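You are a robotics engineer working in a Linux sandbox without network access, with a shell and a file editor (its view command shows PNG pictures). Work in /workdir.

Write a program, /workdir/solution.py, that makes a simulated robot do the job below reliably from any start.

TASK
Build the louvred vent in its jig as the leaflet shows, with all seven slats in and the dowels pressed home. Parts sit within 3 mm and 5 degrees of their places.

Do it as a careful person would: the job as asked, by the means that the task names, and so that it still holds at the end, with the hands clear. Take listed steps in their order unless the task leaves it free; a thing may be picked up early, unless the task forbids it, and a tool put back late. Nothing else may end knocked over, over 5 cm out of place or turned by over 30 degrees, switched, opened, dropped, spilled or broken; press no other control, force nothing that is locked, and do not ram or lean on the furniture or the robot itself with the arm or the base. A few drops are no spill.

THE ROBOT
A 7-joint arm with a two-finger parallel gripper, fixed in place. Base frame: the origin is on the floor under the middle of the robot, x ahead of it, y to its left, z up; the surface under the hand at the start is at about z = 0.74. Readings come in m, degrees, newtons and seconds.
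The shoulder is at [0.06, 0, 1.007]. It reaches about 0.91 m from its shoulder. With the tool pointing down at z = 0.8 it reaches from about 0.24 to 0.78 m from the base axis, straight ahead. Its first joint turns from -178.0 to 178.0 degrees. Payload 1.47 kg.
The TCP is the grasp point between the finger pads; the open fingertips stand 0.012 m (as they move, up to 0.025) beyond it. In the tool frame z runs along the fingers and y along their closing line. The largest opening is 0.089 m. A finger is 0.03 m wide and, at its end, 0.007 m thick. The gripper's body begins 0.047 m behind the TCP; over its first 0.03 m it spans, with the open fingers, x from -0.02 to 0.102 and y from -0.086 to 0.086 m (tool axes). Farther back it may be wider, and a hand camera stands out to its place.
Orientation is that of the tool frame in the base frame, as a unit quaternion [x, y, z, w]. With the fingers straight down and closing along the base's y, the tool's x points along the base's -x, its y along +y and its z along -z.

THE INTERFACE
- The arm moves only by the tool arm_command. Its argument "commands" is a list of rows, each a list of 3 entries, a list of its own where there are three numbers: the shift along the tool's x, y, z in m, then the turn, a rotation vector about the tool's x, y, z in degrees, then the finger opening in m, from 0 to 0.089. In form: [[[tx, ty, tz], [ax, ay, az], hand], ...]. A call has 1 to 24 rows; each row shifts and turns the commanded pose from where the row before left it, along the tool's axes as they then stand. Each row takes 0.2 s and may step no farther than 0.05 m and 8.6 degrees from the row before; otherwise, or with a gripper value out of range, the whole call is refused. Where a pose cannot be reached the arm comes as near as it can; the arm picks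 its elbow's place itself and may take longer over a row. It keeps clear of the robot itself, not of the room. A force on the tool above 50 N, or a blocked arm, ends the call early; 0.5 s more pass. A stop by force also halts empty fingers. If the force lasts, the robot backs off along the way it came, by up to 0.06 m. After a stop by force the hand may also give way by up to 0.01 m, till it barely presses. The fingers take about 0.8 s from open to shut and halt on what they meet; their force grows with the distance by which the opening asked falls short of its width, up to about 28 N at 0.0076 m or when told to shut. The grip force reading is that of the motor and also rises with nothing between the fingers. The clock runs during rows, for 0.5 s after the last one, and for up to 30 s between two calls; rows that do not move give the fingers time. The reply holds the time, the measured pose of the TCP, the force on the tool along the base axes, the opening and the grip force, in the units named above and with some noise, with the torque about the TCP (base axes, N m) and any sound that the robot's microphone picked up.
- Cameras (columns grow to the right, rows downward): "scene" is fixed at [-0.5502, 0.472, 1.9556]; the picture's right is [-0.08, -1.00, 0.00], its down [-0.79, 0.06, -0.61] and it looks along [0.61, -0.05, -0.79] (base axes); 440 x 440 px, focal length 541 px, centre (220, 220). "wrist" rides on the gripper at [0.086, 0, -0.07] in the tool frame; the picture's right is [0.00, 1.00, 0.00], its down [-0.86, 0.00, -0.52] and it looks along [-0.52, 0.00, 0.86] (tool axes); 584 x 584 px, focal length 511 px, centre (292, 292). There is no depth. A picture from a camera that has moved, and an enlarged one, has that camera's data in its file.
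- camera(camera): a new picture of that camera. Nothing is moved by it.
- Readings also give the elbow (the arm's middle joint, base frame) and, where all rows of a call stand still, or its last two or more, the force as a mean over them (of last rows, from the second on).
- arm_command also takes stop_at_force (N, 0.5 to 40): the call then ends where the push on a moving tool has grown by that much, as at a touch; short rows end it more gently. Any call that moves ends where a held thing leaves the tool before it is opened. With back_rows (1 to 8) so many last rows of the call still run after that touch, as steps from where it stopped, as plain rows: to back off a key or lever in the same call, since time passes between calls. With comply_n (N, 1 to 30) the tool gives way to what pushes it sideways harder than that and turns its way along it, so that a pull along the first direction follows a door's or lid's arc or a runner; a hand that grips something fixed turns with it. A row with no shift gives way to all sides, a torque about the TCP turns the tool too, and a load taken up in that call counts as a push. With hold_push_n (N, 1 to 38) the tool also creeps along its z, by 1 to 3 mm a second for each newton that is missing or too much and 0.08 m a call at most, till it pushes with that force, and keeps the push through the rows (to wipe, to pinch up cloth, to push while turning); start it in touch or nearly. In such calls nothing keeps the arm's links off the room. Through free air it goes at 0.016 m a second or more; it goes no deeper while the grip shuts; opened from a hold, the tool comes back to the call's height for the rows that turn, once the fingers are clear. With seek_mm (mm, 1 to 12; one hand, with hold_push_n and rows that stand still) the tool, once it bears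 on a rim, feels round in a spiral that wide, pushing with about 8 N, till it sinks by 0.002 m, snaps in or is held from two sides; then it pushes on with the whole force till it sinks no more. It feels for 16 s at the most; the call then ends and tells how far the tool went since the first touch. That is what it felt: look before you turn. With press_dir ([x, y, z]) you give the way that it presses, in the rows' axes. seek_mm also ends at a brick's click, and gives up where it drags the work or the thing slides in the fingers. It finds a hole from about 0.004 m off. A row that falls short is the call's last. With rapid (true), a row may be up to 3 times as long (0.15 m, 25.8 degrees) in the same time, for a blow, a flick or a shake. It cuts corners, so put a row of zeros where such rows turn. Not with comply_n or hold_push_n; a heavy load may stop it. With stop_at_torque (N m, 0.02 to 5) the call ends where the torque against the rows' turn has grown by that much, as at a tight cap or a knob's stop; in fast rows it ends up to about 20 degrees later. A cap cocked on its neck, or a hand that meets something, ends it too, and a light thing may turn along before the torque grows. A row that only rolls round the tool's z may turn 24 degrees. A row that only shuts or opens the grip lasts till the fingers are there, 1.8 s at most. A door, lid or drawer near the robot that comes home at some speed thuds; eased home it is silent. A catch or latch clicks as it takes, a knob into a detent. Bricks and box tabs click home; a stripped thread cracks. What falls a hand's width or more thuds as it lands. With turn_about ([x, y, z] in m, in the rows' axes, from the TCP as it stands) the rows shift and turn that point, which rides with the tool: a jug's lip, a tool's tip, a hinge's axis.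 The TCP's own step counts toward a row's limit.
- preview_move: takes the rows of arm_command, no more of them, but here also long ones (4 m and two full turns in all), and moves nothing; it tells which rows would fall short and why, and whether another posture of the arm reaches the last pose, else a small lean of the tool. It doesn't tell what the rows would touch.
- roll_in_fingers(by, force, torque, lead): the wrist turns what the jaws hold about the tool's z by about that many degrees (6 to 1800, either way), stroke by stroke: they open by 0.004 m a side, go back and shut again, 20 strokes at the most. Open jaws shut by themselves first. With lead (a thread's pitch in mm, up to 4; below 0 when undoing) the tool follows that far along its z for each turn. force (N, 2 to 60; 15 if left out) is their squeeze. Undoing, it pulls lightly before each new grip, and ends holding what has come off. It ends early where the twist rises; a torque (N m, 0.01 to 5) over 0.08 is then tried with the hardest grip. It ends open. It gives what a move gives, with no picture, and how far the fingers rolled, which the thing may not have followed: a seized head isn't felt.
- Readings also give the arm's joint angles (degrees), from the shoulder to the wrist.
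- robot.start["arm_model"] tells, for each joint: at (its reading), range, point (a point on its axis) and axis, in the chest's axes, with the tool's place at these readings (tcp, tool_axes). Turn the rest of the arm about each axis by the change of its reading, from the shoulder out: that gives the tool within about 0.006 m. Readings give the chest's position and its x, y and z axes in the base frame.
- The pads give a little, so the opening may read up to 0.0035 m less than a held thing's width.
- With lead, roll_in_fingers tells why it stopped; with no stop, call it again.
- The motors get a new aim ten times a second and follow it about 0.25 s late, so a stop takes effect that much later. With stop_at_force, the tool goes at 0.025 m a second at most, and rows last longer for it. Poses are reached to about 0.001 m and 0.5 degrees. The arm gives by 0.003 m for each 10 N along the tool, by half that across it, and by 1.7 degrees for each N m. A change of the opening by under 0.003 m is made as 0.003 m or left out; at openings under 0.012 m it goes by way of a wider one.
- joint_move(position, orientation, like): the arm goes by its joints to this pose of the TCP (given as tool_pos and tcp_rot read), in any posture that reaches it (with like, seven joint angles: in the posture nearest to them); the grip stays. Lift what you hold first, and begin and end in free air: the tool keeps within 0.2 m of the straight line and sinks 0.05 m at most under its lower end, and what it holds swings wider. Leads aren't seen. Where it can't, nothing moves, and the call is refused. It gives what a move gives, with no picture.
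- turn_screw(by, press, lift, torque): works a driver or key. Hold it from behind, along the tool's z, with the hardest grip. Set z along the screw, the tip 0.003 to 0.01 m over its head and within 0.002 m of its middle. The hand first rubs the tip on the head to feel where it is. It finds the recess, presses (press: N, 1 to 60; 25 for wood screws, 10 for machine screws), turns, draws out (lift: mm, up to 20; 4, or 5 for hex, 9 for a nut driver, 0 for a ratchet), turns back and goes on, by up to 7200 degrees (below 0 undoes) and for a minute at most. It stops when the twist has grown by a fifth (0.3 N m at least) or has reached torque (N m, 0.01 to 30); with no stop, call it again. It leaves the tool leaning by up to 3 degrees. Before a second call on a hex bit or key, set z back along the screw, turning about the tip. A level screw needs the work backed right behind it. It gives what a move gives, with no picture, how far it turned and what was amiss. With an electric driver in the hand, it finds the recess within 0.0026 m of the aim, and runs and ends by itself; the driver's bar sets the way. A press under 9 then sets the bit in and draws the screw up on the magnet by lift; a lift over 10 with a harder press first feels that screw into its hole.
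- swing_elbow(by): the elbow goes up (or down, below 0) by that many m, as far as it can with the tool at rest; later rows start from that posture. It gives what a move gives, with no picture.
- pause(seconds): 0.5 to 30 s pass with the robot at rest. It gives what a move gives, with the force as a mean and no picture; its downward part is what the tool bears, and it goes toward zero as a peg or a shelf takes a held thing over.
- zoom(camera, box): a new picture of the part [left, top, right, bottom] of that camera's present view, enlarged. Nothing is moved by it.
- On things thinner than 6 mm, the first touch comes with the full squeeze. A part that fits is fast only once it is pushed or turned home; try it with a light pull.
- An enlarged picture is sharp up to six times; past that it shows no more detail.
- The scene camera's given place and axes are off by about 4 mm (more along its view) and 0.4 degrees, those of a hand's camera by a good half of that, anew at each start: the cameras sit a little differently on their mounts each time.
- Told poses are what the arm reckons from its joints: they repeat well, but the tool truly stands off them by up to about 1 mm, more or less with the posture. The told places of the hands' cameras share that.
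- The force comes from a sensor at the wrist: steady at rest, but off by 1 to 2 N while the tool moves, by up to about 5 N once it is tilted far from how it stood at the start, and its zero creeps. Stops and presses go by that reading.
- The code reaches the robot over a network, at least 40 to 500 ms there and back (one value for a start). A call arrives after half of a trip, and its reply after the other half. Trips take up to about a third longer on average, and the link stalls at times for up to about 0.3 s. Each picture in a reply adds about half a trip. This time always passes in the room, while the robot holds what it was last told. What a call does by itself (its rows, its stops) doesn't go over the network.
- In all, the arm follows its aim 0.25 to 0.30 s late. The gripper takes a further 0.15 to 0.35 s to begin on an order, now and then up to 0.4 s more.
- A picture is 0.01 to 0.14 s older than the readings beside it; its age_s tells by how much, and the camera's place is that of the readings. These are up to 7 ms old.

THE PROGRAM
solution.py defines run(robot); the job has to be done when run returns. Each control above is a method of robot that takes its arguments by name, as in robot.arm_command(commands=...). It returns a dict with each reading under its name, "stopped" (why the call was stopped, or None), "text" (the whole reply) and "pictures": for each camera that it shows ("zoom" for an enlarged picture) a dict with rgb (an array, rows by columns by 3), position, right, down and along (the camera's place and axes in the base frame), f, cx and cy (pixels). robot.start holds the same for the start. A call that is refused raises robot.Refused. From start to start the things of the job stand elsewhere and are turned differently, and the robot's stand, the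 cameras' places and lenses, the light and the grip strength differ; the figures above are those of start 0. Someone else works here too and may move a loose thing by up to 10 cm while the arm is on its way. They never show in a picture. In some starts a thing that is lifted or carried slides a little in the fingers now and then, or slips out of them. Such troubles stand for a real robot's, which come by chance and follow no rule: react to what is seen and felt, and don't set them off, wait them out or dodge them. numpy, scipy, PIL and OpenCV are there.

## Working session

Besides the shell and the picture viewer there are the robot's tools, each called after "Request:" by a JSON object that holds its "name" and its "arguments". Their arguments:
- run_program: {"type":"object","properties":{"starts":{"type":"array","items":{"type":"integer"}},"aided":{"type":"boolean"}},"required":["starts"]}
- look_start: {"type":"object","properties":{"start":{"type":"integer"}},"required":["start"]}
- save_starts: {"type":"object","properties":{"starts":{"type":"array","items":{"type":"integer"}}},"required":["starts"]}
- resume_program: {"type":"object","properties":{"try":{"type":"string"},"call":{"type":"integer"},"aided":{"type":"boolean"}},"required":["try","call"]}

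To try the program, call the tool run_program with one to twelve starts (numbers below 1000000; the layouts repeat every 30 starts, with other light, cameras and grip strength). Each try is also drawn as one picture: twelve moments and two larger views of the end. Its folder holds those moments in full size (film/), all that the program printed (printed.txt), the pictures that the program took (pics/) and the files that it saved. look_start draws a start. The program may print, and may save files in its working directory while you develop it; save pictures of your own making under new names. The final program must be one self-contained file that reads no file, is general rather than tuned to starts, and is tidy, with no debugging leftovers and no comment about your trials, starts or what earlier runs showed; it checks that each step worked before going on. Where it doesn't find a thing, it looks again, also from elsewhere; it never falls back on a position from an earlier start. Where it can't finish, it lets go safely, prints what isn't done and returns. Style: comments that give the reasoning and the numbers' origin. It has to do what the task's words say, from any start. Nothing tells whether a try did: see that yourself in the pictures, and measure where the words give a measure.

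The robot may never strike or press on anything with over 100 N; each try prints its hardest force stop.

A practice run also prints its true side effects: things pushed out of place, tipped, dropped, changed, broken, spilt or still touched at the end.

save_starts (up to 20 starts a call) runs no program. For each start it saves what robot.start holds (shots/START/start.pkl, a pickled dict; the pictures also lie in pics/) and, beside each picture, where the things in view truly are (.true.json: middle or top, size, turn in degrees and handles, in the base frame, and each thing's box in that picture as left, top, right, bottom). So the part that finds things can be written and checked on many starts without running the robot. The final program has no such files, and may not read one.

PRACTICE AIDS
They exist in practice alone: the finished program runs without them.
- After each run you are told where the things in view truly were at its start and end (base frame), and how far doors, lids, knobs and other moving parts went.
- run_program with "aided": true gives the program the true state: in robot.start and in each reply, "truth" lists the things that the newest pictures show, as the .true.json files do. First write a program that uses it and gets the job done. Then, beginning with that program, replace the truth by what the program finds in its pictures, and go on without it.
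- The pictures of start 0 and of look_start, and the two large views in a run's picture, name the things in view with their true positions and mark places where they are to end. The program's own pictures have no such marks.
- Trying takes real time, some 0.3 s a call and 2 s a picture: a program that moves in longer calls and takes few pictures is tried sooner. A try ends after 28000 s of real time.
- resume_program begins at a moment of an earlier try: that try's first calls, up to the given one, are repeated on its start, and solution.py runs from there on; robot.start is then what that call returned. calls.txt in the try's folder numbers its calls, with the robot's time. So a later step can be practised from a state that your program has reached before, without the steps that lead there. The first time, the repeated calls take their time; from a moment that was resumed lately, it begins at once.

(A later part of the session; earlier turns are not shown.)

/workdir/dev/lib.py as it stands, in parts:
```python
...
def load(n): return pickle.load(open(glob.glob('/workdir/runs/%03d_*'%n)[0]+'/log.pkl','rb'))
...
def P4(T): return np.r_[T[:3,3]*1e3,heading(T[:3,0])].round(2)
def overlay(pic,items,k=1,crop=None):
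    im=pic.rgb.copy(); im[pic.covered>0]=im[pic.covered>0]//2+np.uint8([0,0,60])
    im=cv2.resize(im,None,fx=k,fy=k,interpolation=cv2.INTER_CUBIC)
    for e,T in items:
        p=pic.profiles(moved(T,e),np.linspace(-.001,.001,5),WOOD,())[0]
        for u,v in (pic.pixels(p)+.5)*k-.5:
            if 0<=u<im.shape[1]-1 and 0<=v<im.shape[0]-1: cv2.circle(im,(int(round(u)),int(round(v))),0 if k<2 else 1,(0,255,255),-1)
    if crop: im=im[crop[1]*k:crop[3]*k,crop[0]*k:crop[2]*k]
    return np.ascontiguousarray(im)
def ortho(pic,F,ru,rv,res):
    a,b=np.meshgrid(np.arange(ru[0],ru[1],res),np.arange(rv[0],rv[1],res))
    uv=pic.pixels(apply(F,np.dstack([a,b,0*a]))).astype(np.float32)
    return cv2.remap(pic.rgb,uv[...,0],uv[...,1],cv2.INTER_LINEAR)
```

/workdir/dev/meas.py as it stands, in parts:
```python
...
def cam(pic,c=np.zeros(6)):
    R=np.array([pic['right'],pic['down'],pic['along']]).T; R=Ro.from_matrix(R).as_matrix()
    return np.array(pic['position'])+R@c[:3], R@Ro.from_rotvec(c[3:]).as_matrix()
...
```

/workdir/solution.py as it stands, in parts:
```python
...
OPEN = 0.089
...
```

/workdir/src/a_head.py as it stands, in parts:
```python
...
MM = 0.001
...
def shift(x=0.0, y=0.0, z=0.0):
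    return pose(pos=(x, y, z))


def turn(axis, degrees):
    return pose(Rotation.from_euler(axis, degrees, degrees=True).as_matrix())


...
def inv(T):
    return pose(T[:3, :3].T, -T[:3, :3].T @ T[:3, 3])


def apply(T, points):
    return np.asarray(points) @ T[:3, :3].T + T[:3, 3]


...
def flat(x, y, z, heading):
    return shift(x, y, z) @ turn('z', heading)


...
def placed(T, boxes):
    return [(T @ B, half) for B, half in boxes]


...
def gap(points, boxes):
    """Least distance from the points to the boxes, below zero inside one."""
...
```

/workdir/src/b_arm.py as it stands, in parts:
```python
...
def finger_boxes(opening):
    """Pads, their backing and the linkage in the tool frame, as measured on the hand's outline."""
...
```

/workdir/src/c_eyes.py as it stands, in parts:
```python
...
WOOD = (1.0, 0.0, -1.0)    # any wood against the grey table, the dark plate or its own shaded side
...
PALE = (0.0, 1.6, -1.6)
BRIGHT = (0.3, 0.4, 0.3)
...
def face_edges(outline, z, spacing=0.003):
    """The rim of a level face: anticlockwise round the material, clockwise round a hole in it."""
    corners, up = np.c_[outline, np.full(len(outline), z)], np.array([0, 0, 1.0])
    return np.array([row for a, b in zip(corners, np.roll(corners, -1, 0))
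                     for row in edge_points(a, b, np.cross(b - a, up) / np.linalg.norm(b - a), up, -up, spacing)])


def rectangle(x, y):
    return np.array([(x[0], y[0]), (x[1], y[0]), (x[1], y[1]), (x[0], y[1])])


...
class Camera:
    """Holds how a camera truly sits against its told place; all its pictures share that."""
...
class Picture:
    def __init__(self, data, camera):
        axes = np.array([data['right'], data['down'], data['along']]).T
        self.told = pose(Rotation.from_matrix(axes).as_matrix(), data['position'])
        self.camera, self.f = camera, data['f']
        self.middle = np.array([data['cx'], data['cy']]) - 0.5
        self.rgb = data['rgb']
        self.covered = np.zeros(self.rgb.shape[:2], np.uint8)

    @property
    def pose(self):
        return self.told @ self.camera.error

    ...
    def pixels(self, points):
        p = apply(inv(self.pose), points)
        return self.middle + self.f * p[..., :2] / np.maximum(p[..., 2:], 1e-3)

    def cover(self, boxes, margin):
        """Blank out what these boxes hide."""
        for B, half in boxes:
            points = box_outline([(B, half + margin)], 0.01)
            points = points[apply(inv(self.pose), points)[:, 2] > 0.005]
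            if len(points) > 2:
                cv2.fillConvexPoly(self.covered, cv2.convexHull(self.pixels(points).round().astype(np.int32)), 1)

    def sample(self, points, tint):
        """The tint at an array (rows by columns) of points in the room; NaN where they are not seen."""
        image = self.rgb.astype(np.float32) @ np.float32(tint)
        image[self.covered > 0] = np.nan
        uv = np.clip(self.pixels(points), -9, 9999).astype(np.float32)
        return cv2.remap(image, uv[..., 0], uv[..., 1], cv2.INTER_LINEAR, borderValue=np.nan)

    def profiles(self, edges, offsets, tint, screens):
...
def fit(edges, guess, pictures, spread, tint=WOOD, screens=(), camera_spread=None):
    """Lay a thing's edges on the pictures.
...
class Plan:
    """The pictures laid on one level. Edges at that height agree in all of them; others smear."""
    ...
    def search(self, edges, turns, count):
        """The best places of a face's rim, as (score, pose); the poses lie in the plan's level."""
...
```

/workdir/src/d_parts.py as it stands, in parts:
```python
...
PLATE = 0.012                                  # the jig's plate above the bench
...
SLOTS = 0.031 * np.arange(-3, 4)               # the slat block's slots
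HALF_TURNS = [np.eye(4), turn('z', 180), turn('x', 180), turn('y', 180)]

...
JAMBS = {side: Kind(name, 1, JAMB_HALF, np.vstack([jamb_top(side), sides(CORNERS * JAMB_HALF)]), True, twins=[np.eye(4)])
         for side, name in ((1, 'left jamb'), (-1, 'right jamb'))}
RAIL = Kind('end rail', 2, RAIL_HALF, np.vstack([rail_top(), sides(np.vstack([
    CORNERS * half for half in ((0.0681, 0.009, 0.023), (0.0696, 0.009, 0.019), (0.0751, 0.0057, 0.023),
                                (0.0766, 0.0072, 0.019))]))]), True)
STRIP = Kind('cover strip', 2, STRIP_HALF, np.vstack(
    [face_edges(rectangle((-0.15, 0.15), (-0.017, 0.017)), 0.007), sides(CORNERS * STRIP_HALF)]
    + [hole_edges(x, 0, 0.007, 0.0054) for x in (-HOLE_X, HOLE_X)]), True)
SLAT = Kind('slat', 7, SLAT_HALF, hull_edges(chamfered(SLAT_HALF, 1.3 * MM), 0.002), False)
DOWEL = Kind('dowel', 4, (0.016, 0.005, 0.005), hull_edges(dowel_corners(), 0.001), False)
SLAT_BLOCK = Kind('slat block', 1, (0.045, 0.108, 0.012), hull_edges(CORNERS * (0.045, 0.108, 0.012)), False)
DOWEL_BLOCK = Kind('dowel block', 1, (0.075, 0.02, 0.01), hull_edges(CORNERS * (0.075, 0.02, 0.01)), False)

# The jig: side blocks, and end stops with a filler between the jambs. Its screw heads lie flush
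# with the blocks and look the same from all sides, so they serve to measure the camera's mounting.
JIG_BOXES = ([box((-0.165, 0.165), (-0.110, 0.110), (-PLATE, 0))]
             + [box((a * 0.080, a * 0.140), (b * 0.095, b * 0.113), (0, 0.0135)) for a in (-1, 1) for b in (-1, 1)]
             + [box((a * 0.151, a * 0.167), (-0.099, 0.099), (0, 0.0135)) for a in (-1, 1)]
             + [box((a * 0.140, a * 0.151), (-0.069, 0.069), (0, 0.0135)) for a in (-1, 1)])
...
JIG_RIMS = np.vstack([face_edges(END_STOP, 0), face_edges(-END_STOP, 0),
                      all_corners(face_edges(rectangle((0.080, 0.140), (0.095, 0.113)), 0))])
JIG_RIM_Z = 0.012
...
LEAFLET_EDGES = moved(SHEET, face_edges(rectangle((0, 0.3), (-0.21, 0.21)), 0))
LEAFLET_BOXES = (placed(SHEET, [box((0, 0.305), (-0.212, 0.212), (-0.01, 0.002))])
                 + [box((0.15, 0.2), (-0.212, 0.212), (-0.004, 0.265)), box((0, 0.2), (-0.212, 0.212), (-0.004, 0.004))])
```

```bash
cd /workdir; cat > src/e_find.py <<'E'


# ---------------------------------------------------------------------------- finding things

class Thing:
    def __init__(self, kind, T):
        self.kind, self.pose = kind, T

    @property
    def boxes(self):
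        return [(self.pose, self.kind.half)]

    def overlaps(self, boxes):
        core = self.kind.points * (1 - 2 * MM / self.kind.half)
        axis = np.outer(np.linspace(-0.9, 0.9, 40), self.kind.half * [1, 0, 0])
        return gap(apply(self.pose, np.vstack([core, axis])), boxes) < -0.5 * MM


def boxes_of(things):
    return [B for thing in things for B in thing.boxes]


def wood_share(kind, T, pictures):
    """How much of the top has this kind's colour: red wood has (R - G) / (R + G) near 0.26, pale wood near 0.1."""
    u, v = np.meshgrid(np.linspace(-0.9, 0.9, 30), [-0.3, 0, 0.3])
    points = apply(T, np.dstack([u, v, np.ones_like(u)]) * kind.half)
    red, green, blue = (np.concatenate([picture.sample(points, channel).ravel() for picture in pictures]) + 1
                        for channel in np.eye(3))
    redness = (red - green) / (red + green)
    right = ((red - blue) / (red + blue) > 0.15) & ((redness > 0.18) == kind.red)
    return right[np.isfinite(red)].mean() if np.isfinite(red).any() else 0.0


def find_jig(pictures, level, shoulder):
    """The jig anywhere in reach, to a centimetre or so, or None."""
    plan = Plan(pictures, shift(z=level + PLATE + JIG_RIM_Z), (-0.3, 0.9), (-0.85, 0.85), 0.004, PALE)
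    (score, T), = plan.search(JIG_RIMS, range(0, 180, 2), 1)
    if score < 0.42:   # other things reach about 0.35, the jig 0.55 and more
        return None
    away = T[:3, 0] @ (T[:3, 3] - shoulder) > 0
    return T @ turn('z', 0 if away else 180) @ shift(z=-JIG_RIM_Z)


def find_leaflet(pictures, bench, area):
    """Its foot shows as a long bright edge just above the bench."""
    foot = face_edges(rectangle((0, 0.1), (-0.21, 0.21)), 0)
    plan = Plan(pictures, bench @ shift(z=0.004), *area, 0.003, BRIGHT)
    fits = [fit(LEAFLET_EDGES, T, pictures, [0.004, 0.012, 0.001, 0, 0.5, 1], BRIGHT)
            for _, T in plan.search(foot[foot[:, 0, 0] < 0.01], np.arange(-60, 61, 1.0), 6)]
    T, share, _ = max(fits, key=lambda result: result[1])
    return T if share > 0.5 else None


def jamb_like(T, pictures, spread):
    """Which jamb this is and which way round: the right guess has the most groove mouths on edges."""
    fits = [(fit(kind.edges, T @ turn('z', flip), pictures, spread, kind.tint), kind)
            for kind in JAMBS.values() for flip in (0, 180)]
    (T, share, _), kind = max(fits, key=lambda result: result[0][1])
    return kind, T, share


def candidates(kind, pictures, bench, area, height):
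    """(score, thing) for what looks like this kind, standing with its middle at this height."""
    half = kind.half
    rim_z = 0 if kind is DOWEL else half[2] - (0.7 * MM if kind is SLAT else 0)
    rim = face_edges(rectangle((-half[0], half[0]), (-half[1], half[1])), 0, 0.002)
    step = min(10, np.degrees(0.0035 / half[:2].max()))
    plan = Plan(pictures, bench @ shift(z=height + rim_z), *area, 0.002, kind.tint)
    for score, T in plan.search(rim, np.arange(0, 180, step), 40):
        T = T @ shift(z=-rim_z)
        if score > 0.42 and wood_share(kind, T, pictures) > 0.8:
            yield score, Thing(kind, T)


def find_slat_block(slats, pictures, bench):
    """While it holds slats they hide much of it, so try it under them, slot by slot."""
    fits = []
    for slot in SLOTS:
        T = slats[0].pose @ shift(y=-slot)
        T[2, 3] = bench[2, 3] + SLAT_BLOCK.half[2]
        inside = sum(abs(apply(inv(T), slat.pose[:3, 3])[1]) < SLAT_BLOCK.half[1] for slat in slats)
        T, share, _ = fit(SLAT_BLOCK.edges, T, pictures, [0.002, 0.001, 0, 0, 0, 0.5], WOOD, boxes_of(slats))
        fits.append((inside + share, T))
    return Thing(SLAT_BLOCK, max(fits, key=lambda result: result[0])[1])


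def find_things(pictures, bench, area, wanted, taken):
    """The loose things on the bench. wanted tells how many of each kind; taken are boxes where none can be."""
    found, wanted = [], dict(wanted)
    for kinds in ((JAMBS[1], STRIP, RAIL), (SLAT, DOWEL_BLOCK, SLAT_BLOCK), (DOWEL,)):
        options = [option for kind in kinds for option in
                   candidates(kind, pictures, bench, area, kind.half[2] + (SLOT_FLOOR if kind is SLAT else 0))]
        for _, thing in sorted(options, key=lambda option: -option[0]):
            kind = thing.kind
            others = [other for other in found if {kind, other.kind} != {SLAT, SLAT_BLOCK}]
            if thing.overlaps(taken + boxes_of(others)):
                continue
            spread = [2 * MM, 2 * MM, 0.5 * MM, 0, 0, np.degrees(1.5 * MM / kind.half[:2].max())]
            if kind in JAMBS.values():
                thing.kind, thing.pose, share = jamb_like(thing.pose, pictures, spread)
            else:
                thing.pose, share, _ = fit(kind.edges, thing.pose, pictures, spread, kind.tint, taken + boxes_of(found))
            if wanted[thing.kind] and share > (0.6 if kind in (DOWEL, DOWEL_BLOCK, SLAT_BLOCK) else 0.25):
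                wanted[thing.kind] -= 1
                found.append(thing)
        slats = [thing for thing in found if thing.kind is SLAT]
        if slats and wanted[SLAT_BLOCK]:
            found.append(find_slat_block(slats, pictures, bench))
            wanted[SLAT_BLOCK] = 0
    return found
E
sed -i 's/^HALF_TURNS = /SLOT_FLOOR = 0.008                             # how high a slat stands in its slot\nHALF_TURNS = /' src/d_parts.py
python - <<'E'
import re
p='/workdir/src/d_parts.py'; s=open(p).read()
s=s.replace("\n# The jig: side blocks","KINDS = [*JAMBS.values(), RAIL, SLAT, DOWEL, STRIP, SLAT_BLOCK, DOWEL_BLOCK]\n\n# The jig: side blocks")
open(p,'w').write(s)
p='/workdir/src/c_eyes.py'; s=open(p).read()
s=s.replace("""        image = self.rgb.astype(np.float32) @ np.float32(tint)
        image[self.covered > 0] = np.nan
        uv = np.clip(self.pixels(points), -9, 9999).astype(np.float32)
        return cv2.remap(image, uv[..., 0], uv[..., 1], cv2.INTER_LINEAR, borderValue=np.nan)
""","""        uv = np.clip(self.pixels(points), -9, 9999).astype(np.float32)
        return cv2.remap(self.rgb, uv, None, cv2.INTER_LINEAR, borderValue=(np.nan,) * 3) @ np.float32(tint)
""")
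s=s.replace("""        self.rgb = data['rgb']
        self.covered = np.zeros(self.rgb.shape[:2], np.uint8)
""","""        self.rgb = data['rgb'].astype(np.float32)
""")
s=s.replace("cv2.fillConvexPoly(self.covered, cv2.convexHull(self.pixels(points).round().astype(np.int32)), 1)","cv2.fillConvexPoly(self.rgb, cv2.convexHull(self.pixels(points).round().astype(np.int32)), (np.nan,) * 3)")
open(p,'w').write(s)
p='/workdir/dev/lib.py'; s=open(p).read()
s=s.replace("im=pic.rgb.copy(); im[pic.covered>0]=im[pic.covered>0]//2+np.uint8([0,0,60])","im=u8(pic.rgb)")
s=s.replace("return cv2.remap(pic.rgb,","return cv2.remap(u8(pic.rgb),")
s+="def u8(a): return np.where(np.isfinite(a),a,np.float32([0,0,70])).astype(np.uint8)\n"
open(p,'w').write(s)
E
cat > /tmp/b.py <<'E'
exec(open('/workdir/dev/lib.py').read())
L=load(8); cam=Camera(); cam.error,J=pickle.load(open('/workdir/dev/cal8.pkl','rb'))
P=[Picture(l[1],cam) for l in L[:8]]
for p in P: p.cover(placed(p.tool,finger_boxes(OPEN)),.002)
B=J@shift(z=-PLATE); area=((-.3,.45),(-.68,.68)); t=time.time()
F=find_leaflet(P,B,area); print(P4(F),time.time()-t)
for th in find_things(P,B,area,{k:k.count for k in KINDS},placed(J,JIG_BOXES)+placed(F,LEAFLET_BOXES)): print(th.kind.name,P4(th.pose),round(wood_share(th.kind,th.pose,P),2),fit(th.kind.edges,th.pose,P,[.001,.001,0,0,0,0],th.kind.tint)[1:])
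print(time.time()-t)
for T in(flat(.407,.156,.763,177),flat(.453,.256,.763,2)):
    print([round(fit(k.edges,T@turn('z',f),P,[.002,.002,.0005,0,0,.5],k.tint)[1],2) for k in JAMBS.values() for f in(0,180)])
E
python /tmp/b.py
```

```text
Traceback (most recent call last):
  File "/tmp/b.py", line 6, in <module>
    F=find_leaflet(P,B,area); print(P4(F),time.time()-t)
                                    ~~^^^
  File "<string>", line 8, in P4
TypeError: 'NoneType' object is not subscriptable
```

```bash
cd /workdir; cat > /tmp/c.py <<'E'
exec(open('/workdir/dev/lib.py').read())
L=load(8); cam=Camera(); cam.error,J=pickle.load(open('/workdir/dev/cal8.pkl','rb'))
P=[Picture(l[1],cam) for l in L[:8]]
for p in P: p.cover(placed(p.tool,finger_boxes(OPEN)),.002)
print(np.isnan(P[0].rgb).mean())
B=J@shift(z=-PLATE); area=((-.3,.45),(-.68,.68))
foot = face_edges(rectangle((0, 0.1), (-0.21, 0.21)), 0)
plan = Plan(P, B @ shift(z=0.004), *area, 0.003, BRIGHT)
for s,T in plan.search(foot[foot[:, 0, 0] < 0.01], np.arange(-60, 61, 1.0), 8): print(s,P4(inv(J)@T),fit(LEAFLET_EDGES, T, P, [0.004, 0.012, 0.001, 0, 0.5, 1], BRIGHT)[1:])
E
python /tmp/c.py
```

```text
0.1408859542127979
0.9230049848556519 [-207. -287.   -8.   -0.] (np.float64(0.37030075187969924), 197)
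0.9219920039176941 [-207. -260.   -8.   -0.] (np.float64(0.3717948717948718), 203)
0.9213136434555054 [-207. -239.   -8.   -0.] (np.float64(0.3988657844990548), 211)
0.9188392758369446 [-207. -221.   -8.   -0.] (np.float64(0.42105263157894735), 216)
0.9146367311477661 [-207. -191.   -8.   -0.] (np.float64(0.4294117647058823), 219)
0.9012809991836548 [-207.  -95.   -8.   -0.] (np.float64(0.4496268656716418), 241)
0.8984473347663879 [-207. -113.   -8.   -0.] (np.float64(0.44299065420560746), 237)
0.8982124328613281 [-207. -125.   -8.   -0.] (np.float64(0.4175824175824176), 228)
```

```bash
cd /workdir; python - <<'E'
p='/workdir/src/e_find.py'; s=open(p).read()
s=s.replace('''    """Its foot shows as a long bright edge just above the bench."""''','''    """Its foot shows as a long bright edge just above the bench; so does the bench's front, which is left out."""''')
s=s.replace("plan = Plan(pictures, bench @ shift(z=0.004), *area, 0.003, BRIGHT)","plan = Plan(pictures, bench @ shift(z=0.004), (0, area[0][1]), area[1], 0.003, BRIGHT)")
s=s.replace("np.arange(-60, 61, 1.0), 6)]","np.arange(-60, 61, 1.0), 8)]").replace("return T if share > 0.5 else None","return T if share > 0.55 else None")
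open(p,'w').write(s)
E
python /tmp/b.py
```

```text
[666.55 -44.52 744.48  -3.92] 0.9405231475830078
cover strip [563.64 335.46 747.24 178.96] 0.99 (np.float64(0.6691588785046729), 716)
cover strip [576.94 439.71 747.33 175.93] 0.99 (np.float64(0.8154838709677419), 632)
left jamb [407.05 156.58 763.29  -3.38] 1.0 (np.float64(0.7138263665594855), 444)
end rail [ 354.4  -193.13  763.37   88.44] 1.0 (np.float64(0.5303571428571429), 297)
end rail [ 304.84 -226.26  763.41   96.82] 1.0 (np.float64(0.6094069529652352), 298)
right jamb [452.34 256.39 763.25   1.65] 1.0 (np.float64(0.7040998217468806), 790)
dowel block [ 474.94 -384.74  750.34   -0.29] 0.96 (np.float64(0.7936507936507936), 300)
slat [ 417.06 -223.17  773.34   92.27] 1.0 (np.float64(0.40816326530612246), 180)
slat [ 602.98 -215.15  773.35   93.47] 1.0 (np.float64(0.43526785714285715), 195)
slat [ 479.55 -222.21  773.3    93.48] 0.99 (np.float64(0.404), 202)
slat [ 448.44 -219.99  773.32   93.4 ] 1.0 (np.float64(0.42283298097251587), 200)
slat [ 541.26 -217.13  773.34   91.55] 1.0 (np.float64(0.27395209580838326), 183)
slat [ 571.69 -219.19  773.34   92.85] 1.0 (np.float64(0.38825448613376834), 238)
slat [ 510.53 -219.03  773.3    93.52] 1.0 (np.float64(0.3434991974317817), 214)
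slat block [ 509.66 -219.67  752.38   92.41] 0.86 (np.float64(0.22666666666666666), 136)
dowel [ 363.19 -414.8   745.3   127.61] 0.99 (np.float64(1.0), 130)
dowel [ 580.43 -420.65  745.29  101.31] 1.0 (np.float64(0.9935483870967742), 154)
dowel [ 315.71 -334.9   745.39  166.22] 1.0 (np.float64(0.9551282051282052), 149)
dowel [ 260.04 -257.19  745.37   78.6 ] 0.98 (np.float64(0.8264462809917356), 100)
8.51637077331543
[np.float64(0.52), np.float64(0.7), np.float64(0.65), np.float64(0.52)]
[np.float64(0.5), np.float64(0.62), np.float64(0.72), np.float64(0.49)]
```

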